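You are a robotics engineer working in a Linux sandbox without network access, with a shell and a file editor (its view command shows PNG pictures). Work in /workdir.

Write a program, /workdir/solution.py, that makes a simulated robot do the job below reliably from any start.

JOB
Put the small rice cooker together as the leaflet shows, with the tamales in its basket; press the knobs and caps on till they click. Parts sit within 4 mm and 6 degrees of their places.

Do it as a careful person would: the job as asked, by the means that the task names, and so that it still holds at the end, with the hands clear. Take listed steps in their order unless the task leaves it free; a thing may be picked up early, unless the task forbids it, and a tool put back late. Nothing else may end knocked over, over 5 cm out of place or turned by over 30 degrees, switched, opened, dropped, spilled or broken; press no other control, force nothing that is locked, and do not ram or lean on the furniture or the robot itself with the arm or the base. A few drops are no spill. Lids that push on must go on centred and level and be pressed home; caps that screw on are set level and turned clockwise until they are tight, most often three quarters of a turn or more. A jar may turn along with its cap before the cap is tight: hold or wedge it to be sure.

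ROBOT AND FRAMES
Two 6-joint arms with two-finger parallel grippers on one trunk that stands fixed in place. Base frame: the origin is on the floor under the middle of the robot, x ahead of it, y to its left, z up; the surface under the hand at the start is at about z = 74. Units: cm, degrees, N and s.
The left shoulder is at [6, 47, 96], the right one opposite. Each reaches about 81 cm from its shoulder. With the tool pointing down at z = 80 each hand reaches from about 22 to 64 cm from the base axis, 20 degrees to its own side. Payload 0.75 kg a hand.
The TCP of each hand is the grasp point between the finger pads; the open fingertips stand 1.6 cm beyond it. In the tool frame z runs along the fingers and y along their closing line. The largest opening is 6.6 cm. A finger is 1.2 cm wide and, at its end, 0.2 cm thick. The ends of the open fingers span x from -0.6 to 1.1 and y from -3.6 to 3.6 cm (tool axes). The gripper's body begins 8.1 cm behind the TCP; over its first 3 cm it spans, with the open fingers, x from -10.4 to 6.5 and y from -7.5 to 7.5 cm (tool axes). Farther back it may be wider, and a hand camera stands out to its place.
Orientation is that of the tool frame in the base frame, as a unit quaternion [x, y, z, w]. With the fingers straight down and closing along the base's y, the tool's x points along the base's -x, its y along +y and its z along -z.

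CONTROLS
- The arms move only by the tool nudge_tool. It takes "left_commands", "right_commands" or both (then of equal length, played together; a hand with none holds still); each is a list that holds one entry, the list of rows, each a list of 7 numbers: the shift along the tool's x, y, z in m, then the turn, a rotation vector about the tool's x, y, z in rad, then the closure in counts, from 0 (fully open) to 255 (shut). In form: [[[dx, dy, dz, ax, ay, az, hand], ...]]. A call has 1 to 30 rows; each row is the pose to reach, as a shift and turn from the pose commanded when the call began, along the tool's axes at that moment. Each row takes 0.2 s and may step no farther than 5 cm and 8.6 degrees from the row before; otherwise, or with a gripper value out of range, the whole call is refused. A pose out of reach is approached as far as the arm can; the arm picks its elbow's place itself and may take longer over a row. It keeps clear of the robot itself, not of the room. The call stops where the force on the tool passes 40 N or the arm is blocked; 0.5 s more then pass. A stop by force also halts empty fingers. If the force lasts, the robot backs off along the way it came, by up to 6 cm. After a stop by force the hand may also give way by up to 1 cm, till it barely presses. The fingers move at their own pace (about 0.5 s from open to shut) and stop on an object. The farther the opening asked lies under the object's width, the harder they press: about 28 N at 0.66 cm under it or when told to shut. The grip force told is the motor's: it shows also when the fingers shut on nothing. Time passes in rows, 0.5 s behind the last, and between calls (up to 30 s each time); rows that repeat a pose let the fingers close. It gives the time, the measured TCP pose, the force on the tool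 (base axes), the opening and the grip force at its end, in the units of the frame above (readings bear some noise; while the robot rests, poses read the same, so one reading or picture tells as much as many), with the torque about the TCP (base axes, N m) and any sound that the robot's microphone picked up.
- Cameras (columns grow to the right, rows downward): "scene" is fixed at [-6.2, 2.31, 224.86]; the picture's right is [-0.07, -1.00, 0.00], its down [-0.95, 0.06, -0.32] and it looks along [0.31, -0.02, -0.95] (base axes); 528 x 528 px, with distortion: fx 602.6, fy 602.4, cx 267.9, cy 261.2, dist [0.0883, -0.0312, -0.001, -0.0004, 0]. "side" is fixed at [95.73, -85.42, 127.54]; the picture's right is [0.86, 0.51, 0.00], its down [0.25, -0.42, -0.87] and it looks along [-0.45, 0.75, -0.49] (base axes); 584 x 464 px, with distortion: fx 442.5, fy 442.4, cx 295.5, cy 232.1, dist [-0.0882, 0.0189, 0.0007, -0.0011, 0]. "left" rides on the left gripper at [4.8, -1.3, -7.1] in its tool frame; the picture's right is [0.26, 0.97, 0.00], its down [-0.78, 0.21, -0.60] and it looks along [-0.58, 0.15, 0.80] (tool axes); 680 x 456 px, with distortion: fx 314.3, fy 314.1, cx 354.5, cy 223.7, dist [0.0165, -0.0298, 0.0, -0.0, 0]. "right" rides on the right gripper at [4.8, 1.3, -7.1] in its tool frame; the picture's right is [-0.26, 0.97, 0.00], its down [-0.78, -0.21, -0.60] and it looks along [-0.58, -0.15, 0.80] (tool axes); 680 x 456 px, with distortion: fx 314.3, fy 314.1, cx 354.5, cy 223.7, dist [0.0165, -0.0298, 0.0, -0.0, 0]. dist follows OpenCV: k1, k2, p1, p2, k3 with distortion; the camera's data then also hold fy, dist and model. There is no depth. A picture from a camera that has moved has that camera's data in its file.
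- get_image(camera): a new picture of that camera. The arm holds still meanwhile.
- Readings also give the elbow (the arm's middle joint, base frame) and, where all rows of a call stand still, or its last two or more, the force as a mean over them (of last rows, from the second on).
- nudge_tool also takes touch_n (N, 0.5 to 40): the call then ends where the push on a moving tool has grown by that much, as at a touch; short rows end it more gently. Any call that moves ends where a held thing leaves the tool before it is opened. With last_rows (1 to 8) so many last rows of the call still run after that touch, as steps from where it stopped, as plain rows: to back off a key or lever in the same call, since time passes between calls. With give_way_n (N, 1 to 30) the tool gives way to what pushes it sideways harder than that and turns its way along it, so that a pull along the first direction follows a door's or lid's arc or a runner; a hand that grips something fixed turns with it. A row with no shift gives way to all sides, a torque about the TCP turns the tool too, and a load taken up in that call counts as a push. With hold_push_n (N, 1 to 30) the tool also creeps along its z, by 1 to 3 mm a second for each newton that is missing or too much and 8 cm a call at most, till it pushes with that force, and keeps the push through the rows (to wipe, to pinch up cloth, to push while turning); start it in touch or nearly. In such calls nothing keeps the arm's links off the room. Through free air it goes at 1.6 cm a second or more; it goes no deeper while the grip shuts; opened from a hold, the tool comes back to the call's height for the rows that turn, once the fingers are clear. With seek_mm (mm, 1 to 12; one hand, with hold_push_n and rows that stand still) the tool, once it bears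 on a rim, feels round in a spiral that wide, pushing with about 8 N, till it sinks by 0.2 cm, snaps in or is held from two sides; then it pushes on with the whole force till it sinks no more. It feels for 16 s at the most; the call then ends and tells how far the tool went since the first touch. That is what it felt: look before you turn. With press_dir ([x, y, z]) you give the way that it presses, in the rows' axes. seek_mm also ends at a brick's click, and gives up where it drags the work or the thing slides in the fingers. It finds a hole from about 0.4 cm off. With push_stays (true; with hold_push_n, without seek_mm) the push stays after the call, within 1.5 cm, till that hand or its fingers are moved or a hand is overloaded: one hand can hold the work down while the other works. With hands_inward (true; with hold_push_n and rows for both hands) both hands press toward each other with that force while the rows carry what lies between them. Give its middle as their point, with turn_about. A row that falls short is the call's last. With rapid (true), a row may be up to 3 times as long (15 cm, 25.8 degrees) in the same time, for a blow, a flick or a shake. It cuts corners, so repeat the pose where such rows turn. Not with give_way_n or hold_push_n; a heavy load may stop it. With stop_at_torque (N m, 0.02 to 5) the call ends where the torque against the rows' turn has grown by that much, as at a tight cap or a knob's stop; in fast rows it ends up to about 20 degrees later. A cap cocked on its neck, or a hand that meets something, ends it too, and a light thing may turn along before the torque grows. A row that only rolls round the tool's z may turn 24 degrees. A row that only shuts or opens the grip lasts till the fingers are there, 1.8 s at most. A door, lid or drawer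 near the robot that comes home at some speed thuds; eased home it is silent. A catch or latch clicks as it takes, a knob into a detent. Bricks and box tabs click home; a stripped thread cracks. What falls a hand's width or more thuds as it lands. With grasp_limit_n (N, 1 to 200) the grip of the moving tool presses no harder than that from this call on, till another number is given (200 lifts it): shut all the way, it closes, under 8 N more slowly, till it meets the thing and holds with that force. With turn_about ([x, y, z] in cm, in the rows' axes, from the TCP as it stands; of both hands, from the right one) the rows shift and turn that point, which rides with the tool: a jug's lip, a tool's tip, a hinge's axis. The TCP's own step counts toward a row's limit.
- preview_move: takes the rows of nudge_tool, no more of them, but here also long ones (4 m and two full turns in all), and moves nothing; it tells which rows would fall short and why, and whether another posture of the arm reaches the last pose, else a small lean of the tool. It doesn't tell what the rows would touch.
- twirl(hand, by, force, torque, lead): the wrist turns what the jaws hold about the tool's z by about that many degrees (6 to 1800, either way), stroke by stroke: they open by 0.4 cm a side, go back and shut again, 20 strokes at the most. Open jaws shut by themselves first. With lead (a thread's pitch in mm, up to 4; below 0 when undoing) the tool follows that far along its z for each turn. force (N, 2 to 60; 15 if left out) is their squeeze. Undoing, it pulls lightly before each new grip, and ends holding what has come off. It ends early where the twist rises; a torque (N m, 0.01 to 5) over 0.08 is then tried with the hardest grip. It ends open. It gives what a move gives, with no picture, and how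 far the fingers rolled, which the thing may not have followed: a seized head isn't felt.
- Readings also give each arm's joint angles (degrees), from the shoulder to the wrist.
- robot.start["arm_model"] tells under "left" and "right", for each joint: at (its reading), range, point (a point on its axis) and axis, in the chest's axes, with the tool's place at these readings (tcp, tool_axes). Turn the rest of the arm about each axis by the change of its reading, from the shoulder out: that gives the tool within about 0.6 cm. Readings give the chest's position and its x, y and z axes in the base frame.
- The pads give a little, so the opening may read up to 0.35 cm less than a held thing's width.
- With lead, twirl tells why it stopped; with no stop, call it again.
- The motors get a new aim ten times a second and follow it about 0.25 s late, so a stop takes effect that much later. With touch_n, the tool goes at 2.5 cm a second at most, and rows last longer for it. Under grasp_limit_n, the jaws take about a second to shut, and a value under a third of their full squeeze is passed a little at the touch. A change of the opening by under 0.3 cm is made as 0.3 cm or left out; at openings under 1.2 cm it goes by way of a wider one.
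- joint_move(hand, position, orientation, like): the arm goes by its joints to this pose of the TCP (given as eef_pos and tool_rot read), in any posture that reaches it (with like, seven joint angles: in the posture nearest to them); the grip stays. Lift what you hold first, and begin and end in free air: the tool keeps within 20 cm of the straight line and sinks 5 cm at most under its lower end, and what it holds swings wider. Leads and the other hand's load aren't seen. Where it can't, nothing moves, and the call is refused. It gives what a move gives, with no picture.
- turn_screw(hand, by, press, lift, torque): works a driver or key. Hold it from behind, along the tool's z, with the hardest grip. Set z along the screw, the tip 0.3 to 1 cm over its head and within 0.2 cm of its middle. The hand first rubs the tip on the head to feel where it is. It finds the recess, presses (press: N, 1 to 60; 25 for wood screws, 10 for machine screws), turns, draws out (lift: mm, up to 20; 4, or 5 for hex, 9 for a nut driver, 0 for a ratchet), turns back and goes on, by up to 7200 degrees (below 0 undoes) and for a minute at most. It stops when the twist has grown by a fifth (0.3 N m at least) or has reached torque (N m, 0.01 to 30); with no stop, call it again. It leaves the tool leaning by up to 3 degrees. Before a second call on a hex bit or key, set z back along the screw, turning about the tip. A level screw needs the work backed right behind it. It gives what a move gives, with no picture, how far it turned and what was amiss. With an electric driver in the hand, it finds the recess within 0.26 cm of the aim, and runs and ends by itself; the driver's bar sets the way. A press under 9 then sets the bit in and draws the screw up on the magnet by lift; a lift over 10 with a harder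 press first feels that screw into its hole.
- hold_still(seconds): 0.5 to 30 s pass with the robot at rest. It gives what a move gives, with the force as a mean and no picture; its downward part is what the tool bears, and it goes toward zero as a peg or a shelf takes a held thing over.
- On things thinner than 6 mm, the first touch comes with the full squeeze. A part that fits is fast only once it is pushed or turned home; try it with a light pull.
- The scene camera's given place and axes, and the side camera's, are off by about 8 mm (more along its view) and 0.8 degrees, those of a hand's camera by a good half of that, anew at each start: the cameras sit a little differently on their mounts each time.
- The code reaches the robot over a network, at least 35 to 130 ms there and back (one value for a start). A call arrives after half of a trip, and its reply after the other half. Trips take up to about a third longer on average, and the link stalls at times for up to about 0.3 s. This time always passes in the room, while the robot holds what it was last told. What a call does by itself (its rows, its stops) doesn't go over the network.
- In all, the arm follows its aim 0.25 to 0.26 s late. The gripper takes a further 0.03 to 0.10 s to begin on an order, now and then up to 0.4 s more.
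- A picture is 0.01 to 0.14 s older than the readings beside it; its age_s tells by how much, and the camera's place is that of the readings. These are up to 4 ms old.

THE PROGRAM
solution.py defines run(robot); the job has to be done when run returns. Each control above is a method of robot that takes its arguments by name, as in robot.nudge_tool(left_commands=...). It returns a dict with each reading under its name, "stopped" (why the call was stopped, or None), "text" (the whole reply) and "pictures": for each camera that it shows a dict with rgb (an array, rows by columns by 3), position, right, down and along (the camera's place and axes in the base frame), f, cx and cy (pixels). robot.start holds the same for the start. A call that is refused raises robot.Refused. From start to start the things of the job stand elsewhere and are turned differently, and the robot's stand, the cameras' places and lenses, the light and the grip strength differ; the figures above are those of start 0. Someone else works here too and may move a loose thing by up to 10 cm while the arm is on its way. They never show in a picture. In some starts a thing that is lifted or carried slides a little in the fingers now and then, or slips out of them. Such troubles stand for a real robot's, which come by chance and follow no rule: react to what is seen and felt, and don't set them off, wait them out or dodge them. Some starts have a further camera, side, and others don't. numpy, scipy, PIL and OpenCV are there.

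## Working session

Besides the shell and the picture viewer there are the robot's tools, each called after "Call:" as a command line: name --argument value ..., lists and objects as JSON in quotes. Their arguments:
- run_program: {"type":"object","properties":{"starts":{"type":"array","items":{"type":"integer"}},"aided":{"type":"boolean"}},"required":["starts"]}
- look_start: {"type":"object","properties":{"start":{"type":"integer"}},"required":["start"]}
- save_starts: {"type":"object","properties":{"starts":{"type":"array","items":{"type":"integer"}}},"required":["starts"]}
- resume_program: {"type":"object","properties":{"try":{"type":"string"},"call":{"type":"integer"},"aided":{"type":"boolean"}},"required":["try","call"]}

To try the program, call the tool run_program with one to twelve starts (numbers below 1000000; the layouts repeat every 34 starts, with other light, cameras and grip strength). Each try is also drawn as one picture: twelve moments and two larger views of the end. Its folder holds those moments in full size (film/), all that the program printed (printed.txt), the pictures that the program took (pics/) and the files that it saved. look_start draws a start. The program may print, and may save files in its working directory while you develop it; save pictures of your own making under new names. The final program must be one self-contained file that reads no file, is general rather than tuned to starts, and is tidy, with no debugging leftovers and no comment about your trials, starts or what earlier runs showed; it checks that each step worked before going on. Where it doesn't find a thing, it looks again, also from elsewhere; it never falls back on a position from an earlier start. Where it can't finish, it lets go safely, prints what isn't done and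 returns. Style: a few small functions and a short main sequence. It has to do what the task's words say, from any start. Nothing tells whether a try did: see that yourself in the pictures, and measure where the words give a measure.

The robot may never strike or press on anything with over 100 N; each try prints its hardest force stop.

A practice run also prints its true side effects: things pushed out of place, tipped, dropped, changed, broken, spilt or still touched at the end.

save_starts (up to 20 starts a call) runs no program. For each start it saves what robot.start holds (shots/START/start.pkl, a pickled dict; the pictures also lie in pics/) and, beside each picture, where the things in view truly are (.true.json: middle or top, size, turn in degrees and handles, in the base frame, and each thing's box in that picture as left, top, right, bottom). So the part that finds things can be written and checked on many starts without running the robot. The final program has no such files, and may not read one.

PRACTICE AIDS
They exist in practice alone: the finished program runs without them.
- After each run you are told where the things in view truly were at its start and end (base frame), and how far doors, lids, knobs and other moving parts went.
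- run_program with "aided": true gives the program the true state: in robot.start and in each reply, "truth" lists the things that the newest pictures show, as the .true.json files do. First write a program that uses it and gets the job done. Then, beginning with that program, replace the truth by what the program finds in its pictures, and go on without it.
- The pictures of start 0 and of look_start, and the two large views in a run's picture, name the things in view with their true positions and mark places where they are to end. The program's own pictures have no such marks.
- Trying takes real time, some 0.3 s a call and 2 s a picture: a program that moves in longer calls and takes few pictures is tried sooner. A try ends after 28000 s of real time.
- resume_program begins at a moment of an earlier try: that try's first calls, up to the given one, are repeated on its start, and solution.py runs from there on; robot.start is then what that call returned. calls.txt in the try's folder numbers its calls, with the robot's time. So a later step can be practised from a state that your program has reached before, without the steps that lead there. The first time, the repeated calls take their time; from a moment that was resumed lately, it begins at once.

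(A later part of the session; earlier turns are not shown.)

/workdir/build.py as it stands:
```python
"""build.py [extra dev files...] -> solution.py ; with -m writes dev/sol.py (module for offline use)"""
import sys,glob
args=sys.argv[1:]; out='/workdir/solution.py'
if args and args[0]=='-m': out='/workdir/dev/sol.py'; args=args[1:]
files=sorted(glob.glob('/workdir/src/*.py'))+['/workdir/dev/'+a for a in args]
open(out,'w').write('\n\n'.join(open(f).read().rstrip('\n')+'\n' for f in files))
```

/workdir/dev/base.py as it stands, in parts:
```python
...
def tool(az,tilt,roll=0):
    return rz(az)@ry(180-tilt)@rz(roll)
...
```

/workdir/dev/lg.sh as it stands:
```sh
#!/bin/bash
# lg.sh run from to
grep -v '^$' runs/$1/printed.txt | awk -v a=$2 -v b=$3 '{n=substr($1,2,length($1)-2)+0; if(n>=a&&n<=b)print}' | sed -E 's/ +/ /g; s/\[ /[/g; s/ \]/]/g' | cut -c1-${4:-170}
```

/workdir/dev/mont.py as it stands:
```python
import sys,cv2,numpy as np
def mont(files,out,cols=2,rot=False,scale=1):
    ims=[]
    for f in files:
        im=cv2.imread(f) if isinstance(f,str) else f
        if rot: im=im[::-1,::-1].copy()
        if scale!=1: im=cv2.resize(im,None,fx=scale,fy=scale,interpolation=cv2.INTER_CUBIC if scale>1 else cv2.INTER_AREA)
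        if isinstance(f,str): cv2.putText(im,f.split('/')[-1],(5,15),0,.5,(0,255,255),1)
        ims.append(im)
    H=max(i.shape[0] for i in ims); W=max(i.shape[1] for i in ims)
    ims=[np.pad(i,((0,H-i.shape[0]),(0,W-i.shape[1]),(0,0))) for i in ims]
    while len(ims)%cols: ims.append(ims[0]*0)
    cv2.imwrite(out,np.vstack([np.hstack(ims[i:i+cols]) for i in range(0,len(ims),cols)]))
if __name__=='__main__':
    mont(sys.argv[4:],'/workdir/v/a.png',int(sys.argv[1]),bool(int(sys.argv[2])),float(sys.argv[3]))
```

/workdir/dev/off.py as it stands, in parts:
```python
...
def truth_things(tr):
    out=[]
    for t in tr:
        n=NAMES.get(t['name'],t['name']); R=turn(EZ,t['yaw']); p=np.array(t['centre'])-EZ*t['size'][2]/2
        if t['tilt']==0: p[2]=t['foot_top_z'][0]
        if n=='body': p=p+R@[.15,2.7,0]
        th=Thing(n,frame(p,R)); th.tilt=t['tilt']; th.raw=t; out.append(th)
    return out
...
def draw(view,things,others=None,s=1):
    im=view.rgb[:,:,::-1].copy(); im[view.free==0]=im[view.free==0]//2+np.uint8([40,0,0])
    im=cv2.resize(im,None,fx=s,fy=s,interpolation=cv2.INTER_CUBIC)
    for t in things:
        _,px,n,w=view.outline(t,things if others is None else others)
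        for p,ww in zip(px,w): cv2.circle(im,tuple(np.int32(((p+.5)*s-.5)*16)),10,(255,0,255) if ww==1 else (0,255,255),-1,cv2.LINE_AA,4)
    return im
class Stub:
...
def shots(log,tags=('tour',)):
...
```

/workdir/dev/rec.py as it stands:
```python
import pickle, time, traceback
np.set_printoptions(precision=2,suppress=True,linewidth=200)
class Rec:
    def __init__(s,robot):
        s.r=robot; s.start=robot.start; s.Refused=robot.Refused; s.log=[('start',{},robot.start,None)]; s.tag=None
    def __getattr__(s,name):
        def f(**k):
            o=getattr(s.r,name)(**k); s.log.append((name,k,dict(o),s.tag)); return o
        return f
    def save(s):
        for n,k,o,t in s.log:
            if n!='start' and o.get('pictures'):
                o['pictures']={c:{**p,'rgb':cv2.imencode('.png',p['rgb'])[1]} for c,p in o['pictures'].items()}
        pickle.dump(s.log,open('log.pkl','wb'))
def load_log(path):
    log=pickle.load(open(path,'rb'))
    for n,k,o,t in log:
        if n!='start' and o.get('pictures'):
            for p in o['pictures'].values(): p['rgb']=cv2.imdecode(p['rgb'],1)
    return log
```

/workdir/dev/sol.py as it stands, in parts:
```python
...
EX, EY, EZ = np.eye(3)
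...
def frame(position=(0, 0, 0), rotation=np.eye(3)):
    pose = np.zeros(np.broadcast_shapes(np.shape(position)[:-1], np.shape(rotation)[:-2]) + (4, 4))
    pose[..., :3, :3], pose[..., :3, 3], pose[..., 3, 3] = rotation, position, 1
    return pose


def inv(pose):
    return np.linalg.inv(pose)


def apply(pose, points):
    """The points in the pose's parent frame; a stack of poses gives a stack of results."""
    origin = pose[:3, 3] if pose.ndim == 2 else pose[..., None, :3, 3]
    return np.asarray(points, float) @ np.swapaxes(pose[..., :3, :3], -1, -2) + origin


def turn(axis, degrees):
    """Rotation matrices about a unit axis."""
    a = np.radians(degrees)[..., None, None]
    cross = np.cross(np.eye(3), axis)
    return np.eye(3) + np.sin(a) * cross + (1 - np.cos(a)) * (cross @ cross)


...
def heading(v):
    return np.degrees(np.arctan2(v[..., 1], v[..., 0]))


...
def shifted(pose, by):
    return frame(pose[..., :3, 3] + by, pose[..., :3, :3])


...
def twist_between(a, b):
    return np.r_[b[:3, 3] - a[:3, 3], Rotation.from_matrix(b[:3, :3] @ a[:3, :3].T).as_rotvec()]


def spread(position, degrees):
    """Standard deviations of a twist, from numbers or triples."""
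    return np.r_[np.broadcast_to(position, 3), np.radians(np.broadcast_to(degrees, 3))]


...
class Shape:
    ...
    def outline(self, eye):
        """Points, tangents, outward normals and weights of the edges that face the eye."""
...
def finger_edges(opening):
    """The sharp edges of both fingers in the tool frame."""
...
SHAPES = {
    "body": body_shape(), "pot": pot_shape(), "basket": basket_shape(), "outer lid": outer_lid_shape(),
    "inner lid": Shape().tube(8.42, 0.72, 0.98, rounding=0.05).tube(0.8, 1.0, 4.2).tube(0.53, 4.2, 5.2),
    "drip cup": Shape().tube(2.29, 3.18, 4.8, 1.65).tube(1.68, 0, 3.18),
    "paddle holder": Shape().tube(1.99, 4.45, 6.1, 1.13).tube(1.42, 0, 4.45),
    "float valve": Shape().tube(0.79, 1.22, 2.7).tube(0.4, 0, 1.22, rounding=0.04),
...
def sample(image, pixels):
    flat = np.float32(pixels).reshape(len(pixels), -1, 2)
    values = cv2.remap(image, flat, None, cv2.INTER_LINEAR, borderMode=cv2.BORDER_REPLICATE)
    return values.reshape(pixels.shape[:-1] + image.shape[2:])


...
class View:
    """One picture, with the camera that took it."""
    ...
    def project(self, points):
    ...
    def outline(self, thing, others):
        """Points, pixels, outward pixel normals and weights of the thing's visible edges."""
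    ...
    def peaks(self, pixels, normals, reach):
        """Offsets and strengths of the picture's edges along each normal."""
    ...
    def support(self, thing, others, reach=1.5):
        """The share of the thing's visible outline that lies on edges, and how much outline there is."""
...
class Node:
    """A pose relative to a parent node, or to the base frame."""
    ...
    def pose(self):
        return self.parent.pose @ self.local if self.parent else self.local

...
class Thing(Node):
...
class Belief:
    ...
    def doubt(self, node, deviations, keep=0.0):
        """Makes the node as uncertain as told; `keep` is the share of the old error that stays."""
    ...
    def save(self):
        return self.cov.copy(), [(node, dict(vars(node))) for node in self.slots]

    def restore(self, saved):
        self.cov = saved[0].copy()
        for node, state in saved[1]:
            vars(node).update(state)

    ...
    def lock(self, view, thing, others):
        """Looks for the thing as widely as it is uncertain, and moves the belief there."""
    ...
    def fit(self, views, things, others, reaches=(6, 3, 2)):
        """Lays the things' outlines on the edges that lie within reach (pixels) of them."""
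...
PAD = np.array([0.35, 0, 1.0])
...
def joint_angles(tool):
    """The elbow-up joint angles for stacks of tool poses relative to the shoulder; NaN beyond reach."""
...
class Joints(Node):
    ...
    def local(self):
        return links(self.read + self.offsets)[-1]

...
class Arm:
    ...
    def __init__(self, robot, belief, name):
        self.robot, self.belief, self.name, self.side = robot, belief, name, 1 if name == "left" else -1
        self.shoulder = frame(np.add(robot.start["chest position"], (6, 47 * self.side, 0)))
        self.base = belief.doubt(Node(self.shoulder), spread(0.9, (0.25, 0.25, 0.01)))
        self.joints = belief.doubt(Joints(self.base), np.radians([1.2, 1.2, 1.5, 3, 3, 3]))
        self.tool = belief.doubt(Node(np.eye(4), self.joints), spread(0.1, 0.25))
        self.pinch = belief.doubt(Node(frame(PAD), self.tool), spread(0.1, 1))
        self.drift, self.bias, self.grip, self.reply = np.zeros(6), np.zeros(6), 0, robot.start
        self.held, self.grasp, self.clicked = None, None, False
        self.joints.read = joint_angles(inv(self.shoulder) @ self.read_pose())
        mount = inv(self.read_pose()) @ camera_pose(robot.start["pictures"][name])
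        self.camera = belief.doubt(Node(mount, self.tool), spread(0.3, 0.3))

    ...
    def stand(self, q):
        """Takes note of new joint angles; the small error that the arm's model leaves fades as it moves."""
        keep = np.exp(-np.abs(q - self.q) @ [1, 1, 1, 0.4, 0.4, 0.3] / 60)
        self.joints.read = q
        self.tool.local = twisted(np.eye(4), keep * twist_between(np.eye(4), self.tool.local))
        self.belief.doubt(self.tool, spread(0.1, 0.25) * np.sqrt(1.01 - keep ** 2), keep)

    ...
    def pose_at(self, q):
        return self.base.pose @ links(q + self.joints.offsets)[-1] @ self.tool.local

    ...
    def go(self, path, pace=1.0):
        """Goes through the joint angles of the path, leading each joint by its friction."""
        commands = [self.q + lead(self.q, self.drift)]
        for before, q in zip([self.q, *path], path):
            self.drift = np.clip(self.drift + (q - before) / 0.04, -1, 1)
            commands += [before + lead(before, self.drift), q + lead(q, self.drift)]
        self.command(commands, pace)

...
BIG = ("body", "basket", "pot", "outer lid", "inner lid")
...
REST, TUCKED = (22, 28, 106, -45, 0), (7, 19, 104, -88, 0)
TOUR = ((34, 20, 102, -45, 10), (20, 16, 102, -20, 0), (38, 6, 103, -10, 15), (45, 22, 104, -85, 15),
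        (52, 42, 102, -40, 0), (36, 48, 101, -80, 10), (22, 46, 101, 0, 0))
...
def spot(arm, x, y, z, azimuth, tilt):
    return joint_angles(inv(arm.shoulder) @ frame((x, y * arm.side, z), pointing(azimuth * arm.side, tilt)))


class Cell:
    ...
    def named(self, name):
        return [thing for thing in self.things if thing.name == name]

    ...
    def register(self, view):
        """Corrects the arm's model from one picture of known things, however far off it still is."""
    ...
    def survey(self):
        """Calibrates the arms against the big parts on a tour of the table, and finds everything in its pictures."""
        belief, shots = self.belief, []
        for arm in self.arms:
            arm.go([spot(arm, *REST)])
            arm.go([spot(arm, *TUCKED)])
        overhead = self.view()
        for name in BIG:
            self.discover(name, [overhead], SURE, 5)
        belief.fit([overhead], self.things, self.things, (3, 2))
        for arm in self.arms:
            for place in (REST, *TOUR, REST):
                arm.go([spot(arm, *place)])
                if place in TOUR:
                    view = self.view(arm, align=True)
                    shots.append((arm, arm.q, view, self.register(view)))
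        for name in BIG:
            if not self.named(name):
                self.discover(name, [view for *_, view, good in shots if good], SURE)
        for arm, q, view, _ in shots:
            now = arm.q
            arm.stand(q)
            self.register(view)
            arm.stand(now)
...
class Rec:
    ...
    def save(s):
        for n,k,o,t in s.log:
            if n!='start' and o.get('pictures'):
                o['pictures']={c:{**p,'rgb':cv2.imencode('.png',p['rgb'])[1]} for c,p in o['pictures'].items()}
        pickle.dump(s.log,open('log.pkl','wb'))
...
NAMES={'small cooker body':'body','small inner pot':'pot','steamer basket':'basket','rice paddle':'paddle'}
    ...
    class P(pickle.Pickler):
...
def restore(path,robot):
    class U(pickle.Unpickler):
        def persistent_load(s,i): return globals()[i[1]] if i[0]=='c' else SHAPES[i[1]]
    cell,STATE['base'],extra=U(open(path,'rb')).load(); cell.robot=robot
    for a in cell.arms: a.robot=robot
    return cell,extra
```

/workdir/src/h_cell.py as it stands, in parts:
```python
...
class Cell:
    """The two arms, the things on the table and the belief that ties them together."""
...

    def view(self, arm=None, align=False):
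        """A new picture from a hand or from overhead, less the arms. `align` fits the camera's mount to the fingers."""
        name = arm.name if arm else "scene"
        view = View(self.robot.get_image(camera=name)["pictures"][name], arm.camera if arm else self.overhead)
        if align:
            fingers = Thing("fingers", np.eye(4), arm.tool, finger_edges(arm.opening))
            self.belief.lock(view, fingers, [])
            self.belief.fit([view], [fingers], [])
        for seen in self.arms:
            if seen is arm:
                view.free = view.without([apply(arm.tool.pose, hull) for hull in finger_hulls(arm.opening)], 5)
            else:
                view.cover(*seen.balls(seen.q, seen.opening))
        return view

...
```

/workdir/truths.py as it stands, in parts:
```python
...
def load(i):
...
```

View /workdir/v/a.png

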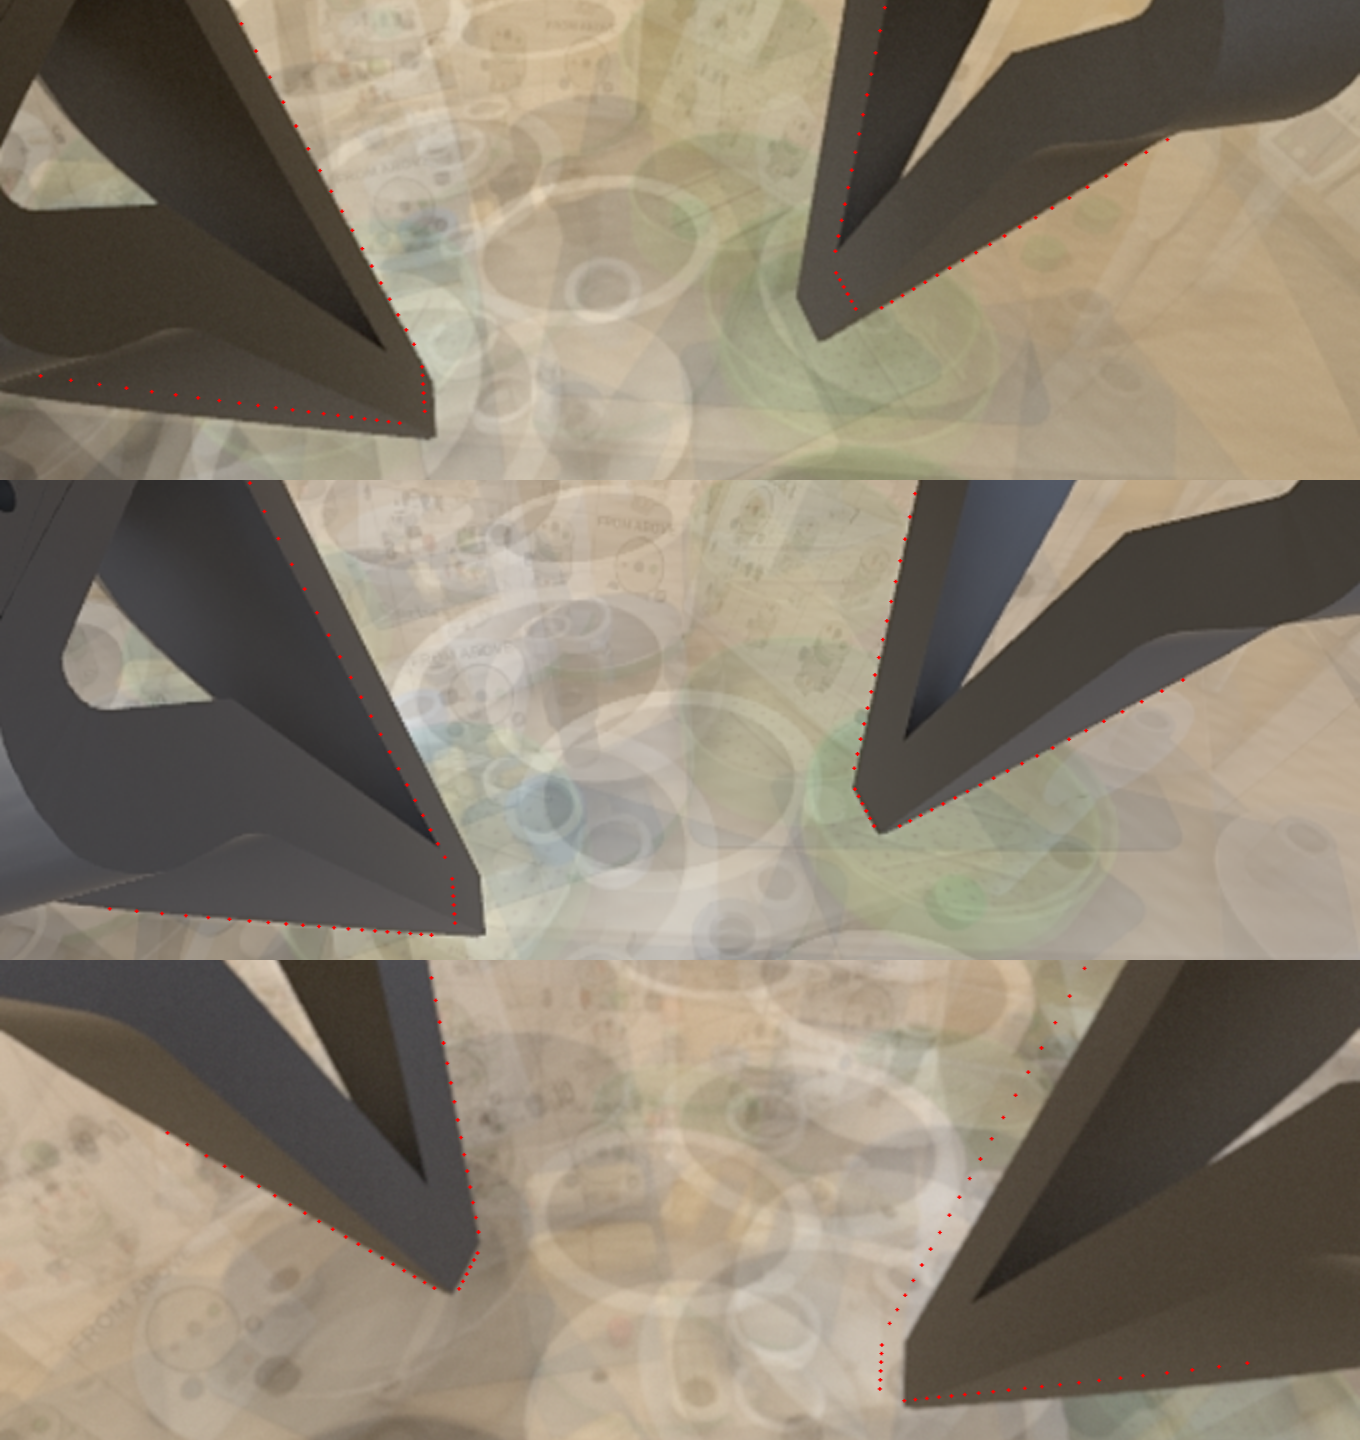

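```bash
cd /workdir; cat dev/off.py; cat truths.py | head -30; python - <<'E'
import pickle
log=pickle.load(open('/workdir/runs/012_start18/log.pkl','rb'))
print([ (i,n,k.get('camera')) for i,(n,k,o,t) in enumerate(log[:12])]); print(log[5][2].keys()); print({k:v for k,v in log[8][2]['pictures']['left'].items() if k!='rgb'})
print(log[5][2]['truth'])
E
```

```text
"""offline helpers"""
from sol import *
from mont import mont
import glob,sys
NAMES={'small cooker body':'body','small inner pot':'pot','steamer basket':'basket','rice paddle':'paddle'}
def truth_things(tr):
    out=[]
    for t in tr:
        n=NAMES.get(t['name'],t['name']); R=turn(EZ,t['yaw']); p=np.array(t['centre'])-EZ*t['size'][2]/2
        if t['tilt']==0: p[2]=t['foot_top_z'][0]
        if n=='body': p=p+R@[.15,2.7,0]
        th=Thing(n,frame(p,R)); th.tilt=t['tilt']; th.raw=t; out.append(th)
    return out
def all_truth(log):
    T={}
    for n,k,o,t in log:
        for x in o.get('truth') or []:
            if not any(y['name']==x['name'] and np.linalg.norm(np.subtract(x['centre'],y['centre']))<1 for y in T.values()): T[len(T)]=x
    return truth_things(T.values())
def draw(view,things,others=None,s=1):
    im=view.rgb[:,:,::-1].copy(); im[view.free==0]=im[view.free==0]//2+np.uint8([40,0,0])
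    im=cv2.resize(im,None,fx=s,fy=s,interpolation=cv2.INTER_CUBIC)
    for t in things:
        _,px,n,w=view.outline(t,things if others is None else others)
        for p,ww in zip(px,w): cv2.circle(im,tuple(np.int32(((p+.5)*s-.5)*16)),10,(255,0,255) if ww==1 else (0,255,255),-1,cv2.LINE_AA,4)
    return im
class Stub:
    def __init__(s,log): s.start=log[0][2]
def shots(log,tags=('tour',)):
    out=[]
    for n,k,o,t in log:
        if n=='nudge_tool': last=o
        if n=='get_image' and t in tags:
            h=k['camera']; s=1 if h=='left' else -1
            q=joint_angles(inv(frame((6,47*s,96)))@frame(last[h+'_eef_pos'],Rotation.from_quat(last[h+'_tool_rot']).as_matrix()))
            out.append((h,q,last[h+'_opening'],o['pictures'][h]))
    return out
import json,glob
def load(i):
    T={}
    for c in ['scene','left','right','side']:
        try: d=json.load(open(f'shots/{i}/pics/000_{c}.true.json'))
        except: continue
        for t in d['things']:
            key=(t['name'],tuple(t['centre']))
            T[key]=t
    return list(T.values())
if __name__=='__main__':
    import collections
    by=collections.defaultdict(list)
    for i in range(34):
        for t in load(i): by[t['name']].append((i,t))
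    import numpy as np
    for n,l in by.items():
        print(n,len(l),set(tuple(t['size']) for i,t in l), set(k for i,t in l for k in t))
        print('   ',' '.join(f"{i}:({t['centre'][0]:.0f},{t['centre'][1]:.0f}|{t['yaw']:.0f}{'|t%d'%t['tilt'] if t['tilt'] else ''})" for i,t in l))
        print('   z',sorted(set(t['foot_top_z'][0] for i,t in l)))
[(0, 'start', None), (1, 'nudge_tool', None), (2, 'nudge_tool', None), (3, 'nudge_tool', None), (4, 'nudge_tool', None), (5, 'get_image', 'scene'), (6, 'nudge_tool', None), (7, 'nudge_tool', None), (8, 'get_image', 'left'), (9, 'nudge_tool', None), (10, 'get_image', 'left'), (11, 'nudge_tool', None)]
dict_keys(['stopped', 'text', 'taken', 'truth', 'pictures'])
{'position': array([ 28.76,  23.54, 108.23]), 'right': array([ 0.5097,  0.8592, -0.0438]), 'down': array([ 0.6083, -0.3239,  0.7246]), 'along': array([ 0.6084, -0.3959, -0.6878]), 'f': 314.3, 'cx': 354.5, 'cy': 223.7, 'fy': 314.1, 'dist': array([ 0.0165, -0.0298,  0.    , -0.    ,  0.    ]), 'model': 'radial', 'age_s': 0.017}
[{'name': 'small cooker body', 'centre': [47.4, 8.1, 79.7], 'size': [23.1, 24.6, 11.5], 'yaw': -90.0, 'tilt': 0, 'foot_top_z': [74.0, 85.5]}, {'name': 'small inner pot', 'centre': [55.4, 32.0, 79.1], 'size': [15.1, 15.1, 9.4], 'yaw': -90.0, 'tilt': 0, 'foot_top_z': [74.4, 83.8]}, {'name': 'steamer basket', 'centre': [56.9, -18.5, 76.9], 'size': [16.8, 16.8, 5.0], 'yaw': -172.0, 'tilt': 0, 'foot_top_z': [74.4, 79.4]}, {'name': 'tamale', 'centre': [30.2, 22.2, 75.4], 'size': [8.0, 2.8, 2.3], 'yaw': -122.0, 'tilt': 4, 'foot_top_z': [74.0, 76.8]}, {'name': 'tamale', 'centre': [32.2, 31.1, 75.5], 'size': [8.0, 2.8, 2.3], 'yaw': 164.0, 'tilt': 0, 'foot_top_z': [74.4, 76.7]}, {'name': 'tamale', 'centre': [43.2, 30.2, 75.5], 'size': [8.0, 2.8, 2.3], 'yaw':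 -91.0, 'tilt': 0, 'foot_top_z': [74.4, 76.7]}, {'name': 'inner lid', 'centre': [37.6, -29.7, 77.0], 'size': [16.8, 16.8, 5.2], 'yaw': -90.0, 'tilt': 0, 'foot_top_z': [74.4, 79.6]}, {'name': 'outer lid', 'centre': [40.0, 45.4, 76.4], 'size': [17.9, 17.9, 4.0], 'yaw': -90.0, 'tilt': 0, 'foot_top_z': [74.4, 78.4]}, {'name': 'float valve', 'centre': [66.4, 47.8, 75.3], 'size': [1.6, 1.6, 2.7], 'yaw': -164.0, 'tilt': 0, 'foot_top_z': [74.0, 76.7]}, {'name': 'drip cup', 'centre': [33.7, -11.7, 76.8], 'size': [4.6, 4.6, 4.8], 'yaw': 60.0, 'tilt': 0, 'foot_top_z': [74.4, 79.2]}, {'name': 'paddle holder', 'centre': [41.2, -8.8, 77.4], 'size': [4.0, 4.0, 6.1], 'yaw': 77.0, 'tilt': 0, 'foot_top_z': [74.4, 80.5]}, {'name': 'rice paddle', 'centre': [71.9, -40.3, 82.5], 'size': [5.2, 1.8, 17.0], 'yaw': 51.0, 'tilt': 0, 'foot_top_z': [74.0, 91.0]}, {'name': 'lid knob', 'centre': [59.6, 55.6, 75.4], 'size': [3.8, 3.8, 2.2], 'yaw': 128.0, 'tilt': 8, 'foot_top_z': [73.9, 76.8]}, {'name': 'vent cap', 'centre': [76.3, -33.1, 74.8], 'size': [2.9, 2.9, 1.7], 'yaw': 117.0, 'tilt': 0, 'foot_top_z': [74.0, 75.7]}, {'name': 'timer knob', 'centre': [31.3, 14.0, 74.9], 'size': [2.7, 2.7, 1.8], 'yaw': -160.0, 'tilt': 0, 'foot_top_z': [74.0, 75.8]}, {'name': 'button cap', 'centre': [28.0, 42.0, 74.8], 'size': [2.1, 2.1, 1.6], 'yaw': 1.0, 'tilt': 0, 'foot_top_z': [74.0, 75.6]}]
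```

```bash
cd /workdir; python - <<'E'
import re
s=open('src/h_cell.py').read()
old=s[s.index('    def view(self, arm=None, align=False):'):s.index('        for seen in self.arms:\n            if seen is arm:')]
new='''    def picture(self, arm=None):
        name = arm.name if arm else "scene"
        return self.robot.get_image(camera=name)["pictures"][name]

    def align(self, arm, pictures):
        """Fits the camera's mount to the fingers, which stand out dark and sharp in the mean of its pictures."""
        mean = np.float32(np.mean([picture["rgb"] for picture in pictures], 0))
        view = View({**pictures[0], "rgb": mean}, arm.camera)
        fingers = Thing("fingers", np.eye(4), arm.tool, finger_edges(arm.opening))
        points, _, normals, _ = view.outline(fingers, [])
        shifts = np.array(list(itertools.product(np.arange(-1, 1.01, 0.1), repeat=3)))
        pixels = view.project(points - (shifts @ arm.tool.pose[:3, :3].T)[:, None])
        steps = np.abs(sample(mean, pixels + 3 * normals) - sample(mean, pixels - 3 * normals)).sum((1, 2))
        arm.camera.local = shifted(arm.camera.local, shifts[steps.argmax()])
        for _ in range(4):
            self.belief.fit([view], [fingers], [], (4, 2))

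    def view(self, arm=None, picture=None):
        """A picture, a new one if none is given, from a hand or from overhead, less the arms."""
        view = View(picture or self.picture(arm), arm.camera if arm else self.overhead)
'''
s=s.replace(old,new); open('src/h_cell.py','w').write(s)
E
python build.py -m rec.py dbg.py; cat > dev/q5.py <<'E'
import sys; sys.path.insert(0,'/workdir/dev')
from off import *
out=[]
for run in sorted(glob.glob('/workdir/runs/012*')):
  log=load_log(run+'/log.pkl'); cell=Cell(Stub(log))
  for arm in cell.arms:
    name=arm.name
    pics=[o['pictures'][name] for n,k,o,t in log[:38] if n=='get_image' and k['camera']==name]
    m0=arm.camera.local.copy(); t0=time.time(); cell.align(arm,pics); w=twist_between(m0,arm.camera.local)
    mean=np.mean([p['rgb'] for p in pics],0)
    v=View({**pics[0],'rgb':mean.astype(np.uint8)},Node(arm.camera.local)); f=Thing('f',np.eye(4),None,finger_edges(6.59))
    _,px,n,_=v.outline(f,[]); o,st=v.peaks(px,n,3); r=o[np.arange(len(o)),st.argmax(1)]
    print(run[-7:],name,w[:3],np.degrees(w[3:]),'rms %.2f'%r.std(),len(r),arm.opening,'sd',np.sqrt(np.diag(cell.belief.cov)[cell.belief.slots[arm.camera]])*[1,1,1,57,57,57],'%.1fs'%(time.time()-t0))
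    im=(255*(mean/255)**0.7).astype(np.uint8)[:,:,::-1].copy()
    for p in px: cv2.circle(im,tuple(np.int32((p)*16)),14,(0,0,255),-1,cv2.LINE_AA,4)
    out.append(im[::-1,::-1][60:330,110:560])
cv2.imwrite('/workdir/v/a.png',np.vstack([np.hstack(out[i:i+3]) for i in range(0,12,3)]))
E
OMP_NUM_THREADS=1 python dev/q5.py
```

```text
_start0 left [ 0.48  0.09 -0.64] [ 0.2  -0.18 -0.03] rms 0.15 92 6.59 sd [0.02 0.04 0.03 0.16 0.17 0.13] 0.2s
_start0 right [ 0.03 -0.25  0.31] [ 0.2   0.06 -0.22] rms 0.11 92 6.59 sd [0.02 0.03 0.02 0.15 0.16 0.12] 0.2s
_start1 left [-0.06  0.47  0.43] [ 0.08  0.05 -0.23] rms 0.15 92 6.59 sd [0.02 0.03 0.02 0.15 0.15 0.11] 0.1s
_start1 right [-0.04  0.16  0.42] [ 0.16 -0.06 -0.04] rms 0.12 92 6.59 sd [0.02 0.03 0.02 0.15 0.15 0.12] 0.1s
start18 left [0.03 0.02 0.  ] [ 0.02 -0.12 -0.22] rms 0.11 92 6.59 sd [0.02 0.03 0.02 0.15 0.16 0.12] 0.1s
start18 right [ 0.7  -0.24 -1.14] [0.07 0.27 0.26] rms 0.16 92 6.59 sd [0.02 0.04 0.03 0.17 0.18 0.13] 0.2s
_start5 left [-0.48  0.29  0.49] [ 0.07 -0.02 -0.2 ] rms 0.19 92 6.6 sd [0.01 0.03 0.02 0.14 0.14 0.1 ] 0.1s
_start5 right [-0.13  0.05  0.5 ] [-0.15 -0.08  0.24] rms 0.18 92 6.6 sd [0.02 0.03 0.02 0.15 0.15 0.11] 0.2s
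_start8 left [-0.02 -0.38  0.18] [ 0.05  0.11 -0.23] rms 0.17 92 6.6 sd [0.02 0.03 0.03 0.15 0.16 0.12] 0.2s
_start8 right [-0.61  0.13 -0.27] [-0.03 -0.22 -0.07] rms 0.17 92 6.6 sd [0.02 0.03 0.02 0.15 0.15 0.1 ] 0.2s
_start9 left [-0.48  0.2  -0.14] [-0.44 -0.05 -0.17] rms 0.25 92 6.6 sd [0.02 0.03 0.02 0.15 0.15 0.1 ] 0.2s
_start9 right [ 0.09  0.45 -0.73] [-0.45  0.02  0.03] rms 0.22 92 6.6 sd [0.02 0.03 0.03 0.16 0.17 0.12] 0.1s
```

View /workdir/v/a.png

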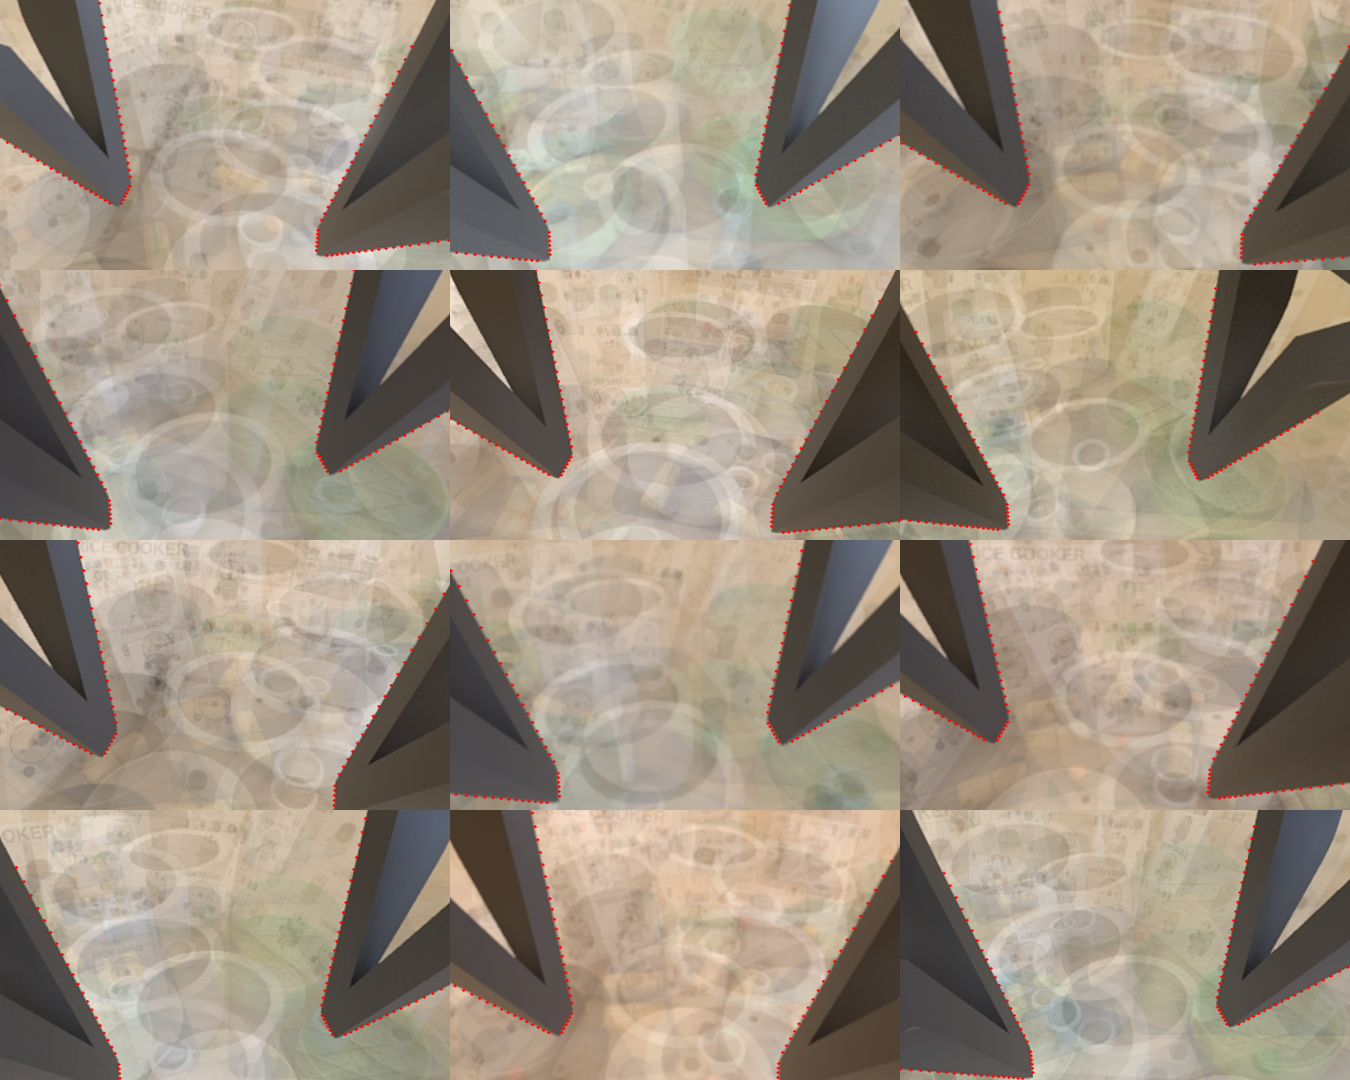

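```bash
cd /workdir; python - <<'E'
s=open('src/h_cell.py').read()
s=s.replace("np.arange(-1, 1.01, 0.1), repeat=3","np.arange(-1.2, 1.21, 0.1), np.arange(-1.2, 1.21, 0.1), np.arange(-1.8, 1.81, 0.1)")
old=s[s.index("        for arm in self.arms:\n            for place in (REST, *TOUR, REST):"):s.index("        for name in BIG:\n            if not self.named(name):")]
new='''        for arm in self.arms:
            tour = []
            for place in (REST, *TOUR, REST):
                arm.go([spot(arm, *place)])
                tour += [(arm.q, self.picture(arm))] if place in TOUR else []
            self.align(arm, [picture for _, picture in tour])
            now = arm.q
            for q, picture in tour:
                arm.stand(q)
                view = self.view(arm, picture)
                shots.append((arm, q, view, self.register(view)))
            arm.stand(now)
'''
s=s.replace(old,new); open('src/h_cell.py','w').write(s)
s=open('src/e_arm.py').read()
s=s.replace("Node(mount, self.tool), spread(0.3, 0.3))","Node(mount, self.tool), spread(0.5, 0.3))"); open('src/e_arm.py','w').write(s)
E
python build.py -m rec.py dbg.py; cat >> dev/off.py <<'E'
class Replay:
    def __init__(s,log): s.start=log[0][2]; s.all=log; s.i=0; s.log=log[:1]
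    def __getattr__(s,name):
        def f(**k):
            s.i+=1; assert s.all[s.i][0]==name,(s.i,name); s.log=s.all[:s.i+1]; return s.all[s.i][2]
        return f
def pictures(log):
    """index, hand, q, opening, picture, truth"""
    out=[]
    for i,(n,k,o,t) in enumerate(log):
        if n!='get_image': last=o
        elif k['camera']!='scene':
            h=k['camera']; s=1 if h=='left' else -1
            qs={g:joint_angles(inv(frame(np.add(log[0][2]['chest position'],(6,47*(1 if g=='left' else -1),0))))@frame(last[g+'_eef_pos'],Rotation.from_quat(last[g+'_tool_rot']).as_matrix())) for g in('left','right')}
            out.append((i,h,qs,last,o['pictures'][h],o.get('truth')))
    return out
E
cat > dev/c1.py <<'E'
"""survey by replay, then reference calibration against truth on all pictures"""
import sys; sys.path.insert(0,'/workdir/dev')
from off import *
import sol
sol.note=lambda *a:None
for run in sys.argv[1:]:
    log=load_log('/workdir/runs/%s/log.pkl'%run); cell=Cell(Replay(log)); d=cell.discover
    cell.discover=lambda name,*a,**k: d(name,*a,**k) if name in BIG else None
    cell.survey()
    ref=Cell(Stub(log)); P=pictures(log)
    for a,b in zip(ref.arms,cell.arms):
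        ref.align(a,[p[4] for p in P[:14] if p[1]==a.name]); a.joints.offsets=b.joints.offsets.copy(); a.base.local=b.base.local.copy()
    good=[]
    for rep in range(2):
      for i,h,qs,last,pic,tr in P:
        for a in ref.arms: a.reply=last; a.stand(qs[a.name])
        arm=ref.arms[h=='right']; ref.things=[t for t in truth_things([x for x in tr if x['name']!='pot mat'and NAMES.get(x['name'],x['name']) in SHAPES])]
        v=ref.view(arm,pic); seen=[t for t in ref.things if t.tilt==0 and t.name not in('tamale','paddle','basket','outer lid') and t.pose[2,3]<74.5]
        if sum(v.outline(t,ref.things)[3].sum() for t in seen)<80: continue
        sv=ref.belief.save()
        if rep==0 and i<40:
            for t in seen: 
                if t.name in BIG: ref.belief.lock(v,t,ref.things)
        ref.belief.fit([v],seen,ref.things,(12,7,4,2.5))
        sh,am=np.array([v.support(t,ref.things) for t in seen]).T
        if sh@am/am.sum()<0.45: ref.belief.restore(sv); continue
        if rep: good.append((i,h,qs[h],twist_between(np.eye(4),arm.tool.local)))
    print(run,len(good),'of',len(P),'tool resid',np.std([g[3] for g in good],0)*[1,1,1,57,57,57])
    for a,b in zip(ref.arms,cell.arms):
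        print('  ',a.name,'ref',a.joints.offsets,a.base.local[:3,3]-a.shoulder[:3,3],np.degrees(twist_between(a.shoulder,a.base.local)[3:]),'sur',b.joints.offsets,b.base.local[:3,3]-b.shoulder[:3,3],'cam',np.degrees(twist_between(a.camera.local,b.camera.local)[3:]))
        a.tool.local=np.eye(4); b.tool.local=np.eye(4)
    # error of the pad position relative to the body
    tb=[t for t in truth_things(log[5][2]['truth']) if t.name=='body'][0].pose; bb=cell.named('body')[0].pose
    A=np.array([apply(ref.arms[h=='right'].pose_at(qs[h]),PAD) for i,h,qs,*_ in P[14:]]); B=np.array([apply(cell.arms[h=='right'].pose_at(qs[h]),PAD) for i,h,qs,*_ in P[14:]])
    yaw=heading(np.sum((A-A.mean(0))[:,:2]@[1,1j]*np.conj((B-B.mean(0))[:,:2]@[1,1j])).reshape(1).view(float)); 
    E=(B-bb[:3,3])@turn(EZ,yaw).T-(A-tb[:3,3]); near=np.linalg.norm(A[:,:2]-tb[:2,3],axis=1)<15
    for h in('left','right'):
        m=np.array([p[1]==h for p in P[14:]])
        if (m&near).any(): print('   %s yaw %.2f all rms'%(h,yaw),np.sqrt((E[m]**2).mean(0)),'near mean',E[m&near].mean(0),'sd',E[m&near].std(0))
    pickle.dump([(a.joints.offsets,a.base.local,a.camera.local) for a in ref.arms],open('/workdir/runs/%s/ref.pkl'%run,'wb'))
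E
export OMP_NUM_THREADS=1; (python dev/c1.py 012_start18 012_start1 012_start5 > /tmp/a.txt 2>&1 & python dev/c1.py 012_start9 012_start8 012_start0 > /tmp/b.txt 2>&1; wait); cat /tmp/a.txt /tmp/b.txt
```

```text
012_start18 63 of 100 tool resid [0.04 0.03 0.03 0.08 0.08 0.07]
   left ref [ 0.06  0.24  0.61 -0.14 -0.97  3.05] [0.03 0.03 0.34] [-0.01 -0.3   0.  ] sur [ 0.11  0.08  0.6  -0.12 -0.98  3.11] [0.09 0.23 0.11] cam [-0.07 -0.07 -0.03]
   right ref [-0.89 -0.27  0.38  2.94 -0.93 -1.16] [-0.04 -0.28  0.37] [ 0.24  0.38 -0.  ] sur [-0.96  0.1  -0.07  2.98 -0.6  -1.02] [-0.04 -0.09  0.18] cam [-0.06 -0.06 -0.05]
   left yaw -0.00 all rms [0.05 0.06 0.03] near mean [-0.04  0.05  0.01] sd [0.   0.02 0.01]
   right yaw -0.00 all rms [0.05 0.05 0.08] near mean [-0.04  0.01 -0.12] sd [0.01 0.03 0.02]
012_start1 83 of 130 tool resid [0.04 0.03 0.03 0.08 0.08 0.06]
   left ref [-0.06  0.12 -0.02  0.06  1.08  2.97] [ 0.41 -0.04  0.16] [ 0.14 -0.06  0.  ] sur [ 0.53  0.14 -0.34  0.    1.25  3.1 ] [-0.3  -0.04  0.01] cam [-0.04  0.04 -0.01]
   right ref [-0.27  0.35 -0.15  0.63  1.04  3.11] [ 0.29 -0.01  0.18] [ 0.04 -0.15 -0.  ] sur [ 0.09  0.25 -0.23  0.61  1.09  3.09] [ 0.39 -0.04  0.17] cam [ 0.09 -0.06  0.05]
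   left yaw -0.42 all rms [0.04 0.16 0.07] near mean [-0.01  0.16  0.09] sd [0.02 0.03 0.02]
   right yaw -0.42 all rms [0.02 0.05 0.03] near mean [ 0.    0.05 -0.02] sd [0.01 0.01 0.01]
012_start5 20 of 22 tool resid [0.02 0.02 0.02 0.05 0.09 0.11]
   left ref [-1.02 -0.    0.36  3.79  1.08 -0.2 ] [ 0.51 -0.46  0.26] [ 0.38 -0.01 -0.  ] sur [-0.29  0.24  0.05  3.89  1.28 -0.26] [-0.1  -0.27  0.02] cam [-0.01 -0.06 -0.01]
   right ref [-0.6   0.37  0.17  1.04 -2.94  0.38] [-0.92  0.13  0.39] [ 0.03 -0.08 -0.  ] sur [ 0.26  0.42 -0.12  1.02 -2.77  0.5 ] [-0.24  0.1   0.15] cam [ 0.02 -0.04  0.01]
   left yaw -0.74 all rms [0.05 0.02 0.03] near mean [-0.05  0.03  0.03] sd [0.   0.01 0.  ]
012_start9 102 of 143 tool resid [0.03 0.03 0.04 0.06 0.07 0.09]
   left ref [-0.57  0.08 -0.28  1.7  -0.09 -2.8 ] [-0.09 -0.13  0.14] [ 0.08  0.16 -0.  ] sur [-0.18  0.08 -0.32  1.68 -0.09 -2.76] [-0.56 -0.03 -0.25] cam [ 0.01 -0.05  0.  ]
   right ref [-0.88  0.05 -0.32  2.53  1.56  1.01] [ 0.38 -0.19  0.13] [ 0.18  0.2  -0.  ] sur [-0.59  0.09 -0.33  2.57  1.55  1.06] [ 0.47 -0.15 -0.16] cam [ 0.05 -0.1   0.01]
   left yaw -0.33 all rms [0.07 0.09 0.02] near mean [-0.05  0.09  0.02] sd [0.02 0.01 0.02]
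   right yaw -0.33 all rms [0.07 0.03 0.07] near mean [-0.06 -0.02 -0.11] sd [0.01 0.01 0.01]
012_start8 85 of 137 tool resid [0.03 0.03 0.04 0.08 0.07 0.12]
   left ref [-1.44 -0.09  0.44  4.17 -0.04 -0.05] [ 0.29 -0.23  0.27] [0.16 0.05 0.  ] sur [-1.16 -0.12  0.07  4.16  0.3  -0.1 ] [-0.36 -0.36 -0.07] cam [-0.02 -0.05 -0.01]
   right ref [ 0.51  0.02  0.33 -1.91 -0.14  2.91] [0.1  0.21 0.21] [-0.18 -0.1  -0.  ] sur [ 0.92  0.3   0.45 -2.   -0.41  3.02] [-0.03 -0.09  0.45] cam [ 0.12 -0.14  0.05]
   left yaw -0.24 all rms [0.06 0.06 0.04] near mean [-0.05  0.06  0.02] sd [0.01 0.02 0.  ]
   right yaw -0.24 all rms [0.09 0.05 0.06] near mean [-0.06  0.01 -0.05] sd [0.05 0.03 0.03]
012_start0 98 of 178 tool resid [0.03 0.04 0.04 0.09 0.06 0.11]
   left ref [-0.85 -0.52 -0.38  2.83 -0.28 -2.24] [-0.26 -0.24  0.05] [0.15 0.7  0.  ] sur [ 0.   -0.41 -0.42  2.82 -0.17 -2.34] [-1.02  0.25 -0.2 ] cam [0.06 0.1  0.05]
   right ref [-1.25  0.55 -0.01  3.96  1.61 -0.16] [ 0.64 -0.32  0.24] [ 0.27 -0.33 -0.  ] sur [-0.46  0.37  0.04  3.93  1.55 -0.23] [1.17 0.16 0.08] cam [ 0.06 -0.08  0.03]
   left yaw -0.75 all rms [0.05 0.06 0.07] near mean [-0.    0.07  0.08] sd [0.03 0.01 0.01]
   right yaw -0.75 all rms [0.06 0.02 0.02] near mean [-0.06 -0.   -0.01] sd [0.01 0.   0.  ]
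```

```bash
cd /workdir; cat >> dev/off.py <<'E'
def refcell(run):
    log=load_log('/workdir/runs/%s/log.pkl'%run); ref=Cell(Stub(log))
    for a,(o,b,c) in zip(ref.arms,pickle.load(open('/workdir/runs/%s/ref.pkl'%run,'rb'))):
        a.joints.offsets,a.base.local,a.camera.local=o,b,c
        for n in (a.joints,a.base,a.camera): ref.belief.doubt(n,np.ones(6)*1e-4)
    return ref,{p[0]:p for p in pictures(log)}
def refview(ref,p):
    i,h,qs,last,pic,tr=p
    for a in ref.arms: a.reply=last; a.stand(qs[a.name]); a.tool.local=np.eye(4); ref.belief.doubt(a.tool,spread(0.04,0.1))
    ref.things=truth_things([x for x in tr if NAMES.get(x['name'],x['name']) in SHAPES])
    return ref.view(ref.arms[h=='right'],pic)
E
cat > dev/c2.py <<'E'
import sys; sys.path.insert(0,'/workdir/dev')
from off import *
out=[]; name=sys.argv[1]
for a in sys.argv[2:]:
    run,*idx=a.split(','); ref,P=refcell(run)
    for i in idx:
        v=refview(ref,P[int(i)]); ts=[t for t in ref.things if t.name==name]
        t=min(ts,key=lambda t:np.linalg.norm(t.pose[:3,3]-v.pose[:3,3])); p0=t.pose.copy()
        ref.belief.doubt(t,spread(0.06,(0.2,0.2,0.4))); ref.belief.fit([v],[t],ref.things,(4,2)); print(run,i,t.raw['size'],t.tilt,twist_between(p0,t.pose)[:3],v.support(t,ref.things))
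        im=draw(v,[t],ref.things,2); px=v.project(apply(t.pose,t.shape.corners)); c=np.clip((px.min(0).clip(0,(680,456))+px.max(0).clip(0,(680,456))),(340,225),(1360-340,912-225)).astype(int)
        out.append(im[c[1]-225:c[1]+225,c[0]-340:c[0]+340][::-1,::-1])
while len(out)%2: out.append(out[0]*0)
cv2.imwrite('/workdir/v/a.png',np.vstack([np.hstack(out[i:i+2]) for i in range(0,len(out),2)]))
E
OMP_NUM_THREADS=1 python dev/c2.py basket 012_start9,114,116 012_start18,112,141 012_start1,114,151
```

```text
012_start9 114 [16.8, 16.8, 5.0] 0 [ 0.03 -0.    0.02] (np.float64(0.8131466083023696), np.float64(111.0))
012_start9 116 [16.8, 16.8, 5.0] 0 [ 0.03 -0.03  0.07] (np.float64(0.7489837269402392), np.float64(85.0))
012_start18 112 [16.8, 16.8, 5.0] 0 [-0.01 -0.    0.01] (np.float64(0.6963828894927196), np.float64(93.0))
012_start18 141 [16.8, 16.8, 5.0] 0 [-0.03  0.03  0.07] (np.float64(0.779861079363249), np.float64(87.0))
012_start1 114 [16.8, 16.8, 5.0] 0 [ 0.01 -0.    0.03] (np.float64(0.819385045619817), np.float64(76.0))
012_start1 151 [16.8, 16.8, 5.0] 0 [-0.01 -0.   -0.05] (np.float64(0.5344349486188505), np.float64(50.0))
```

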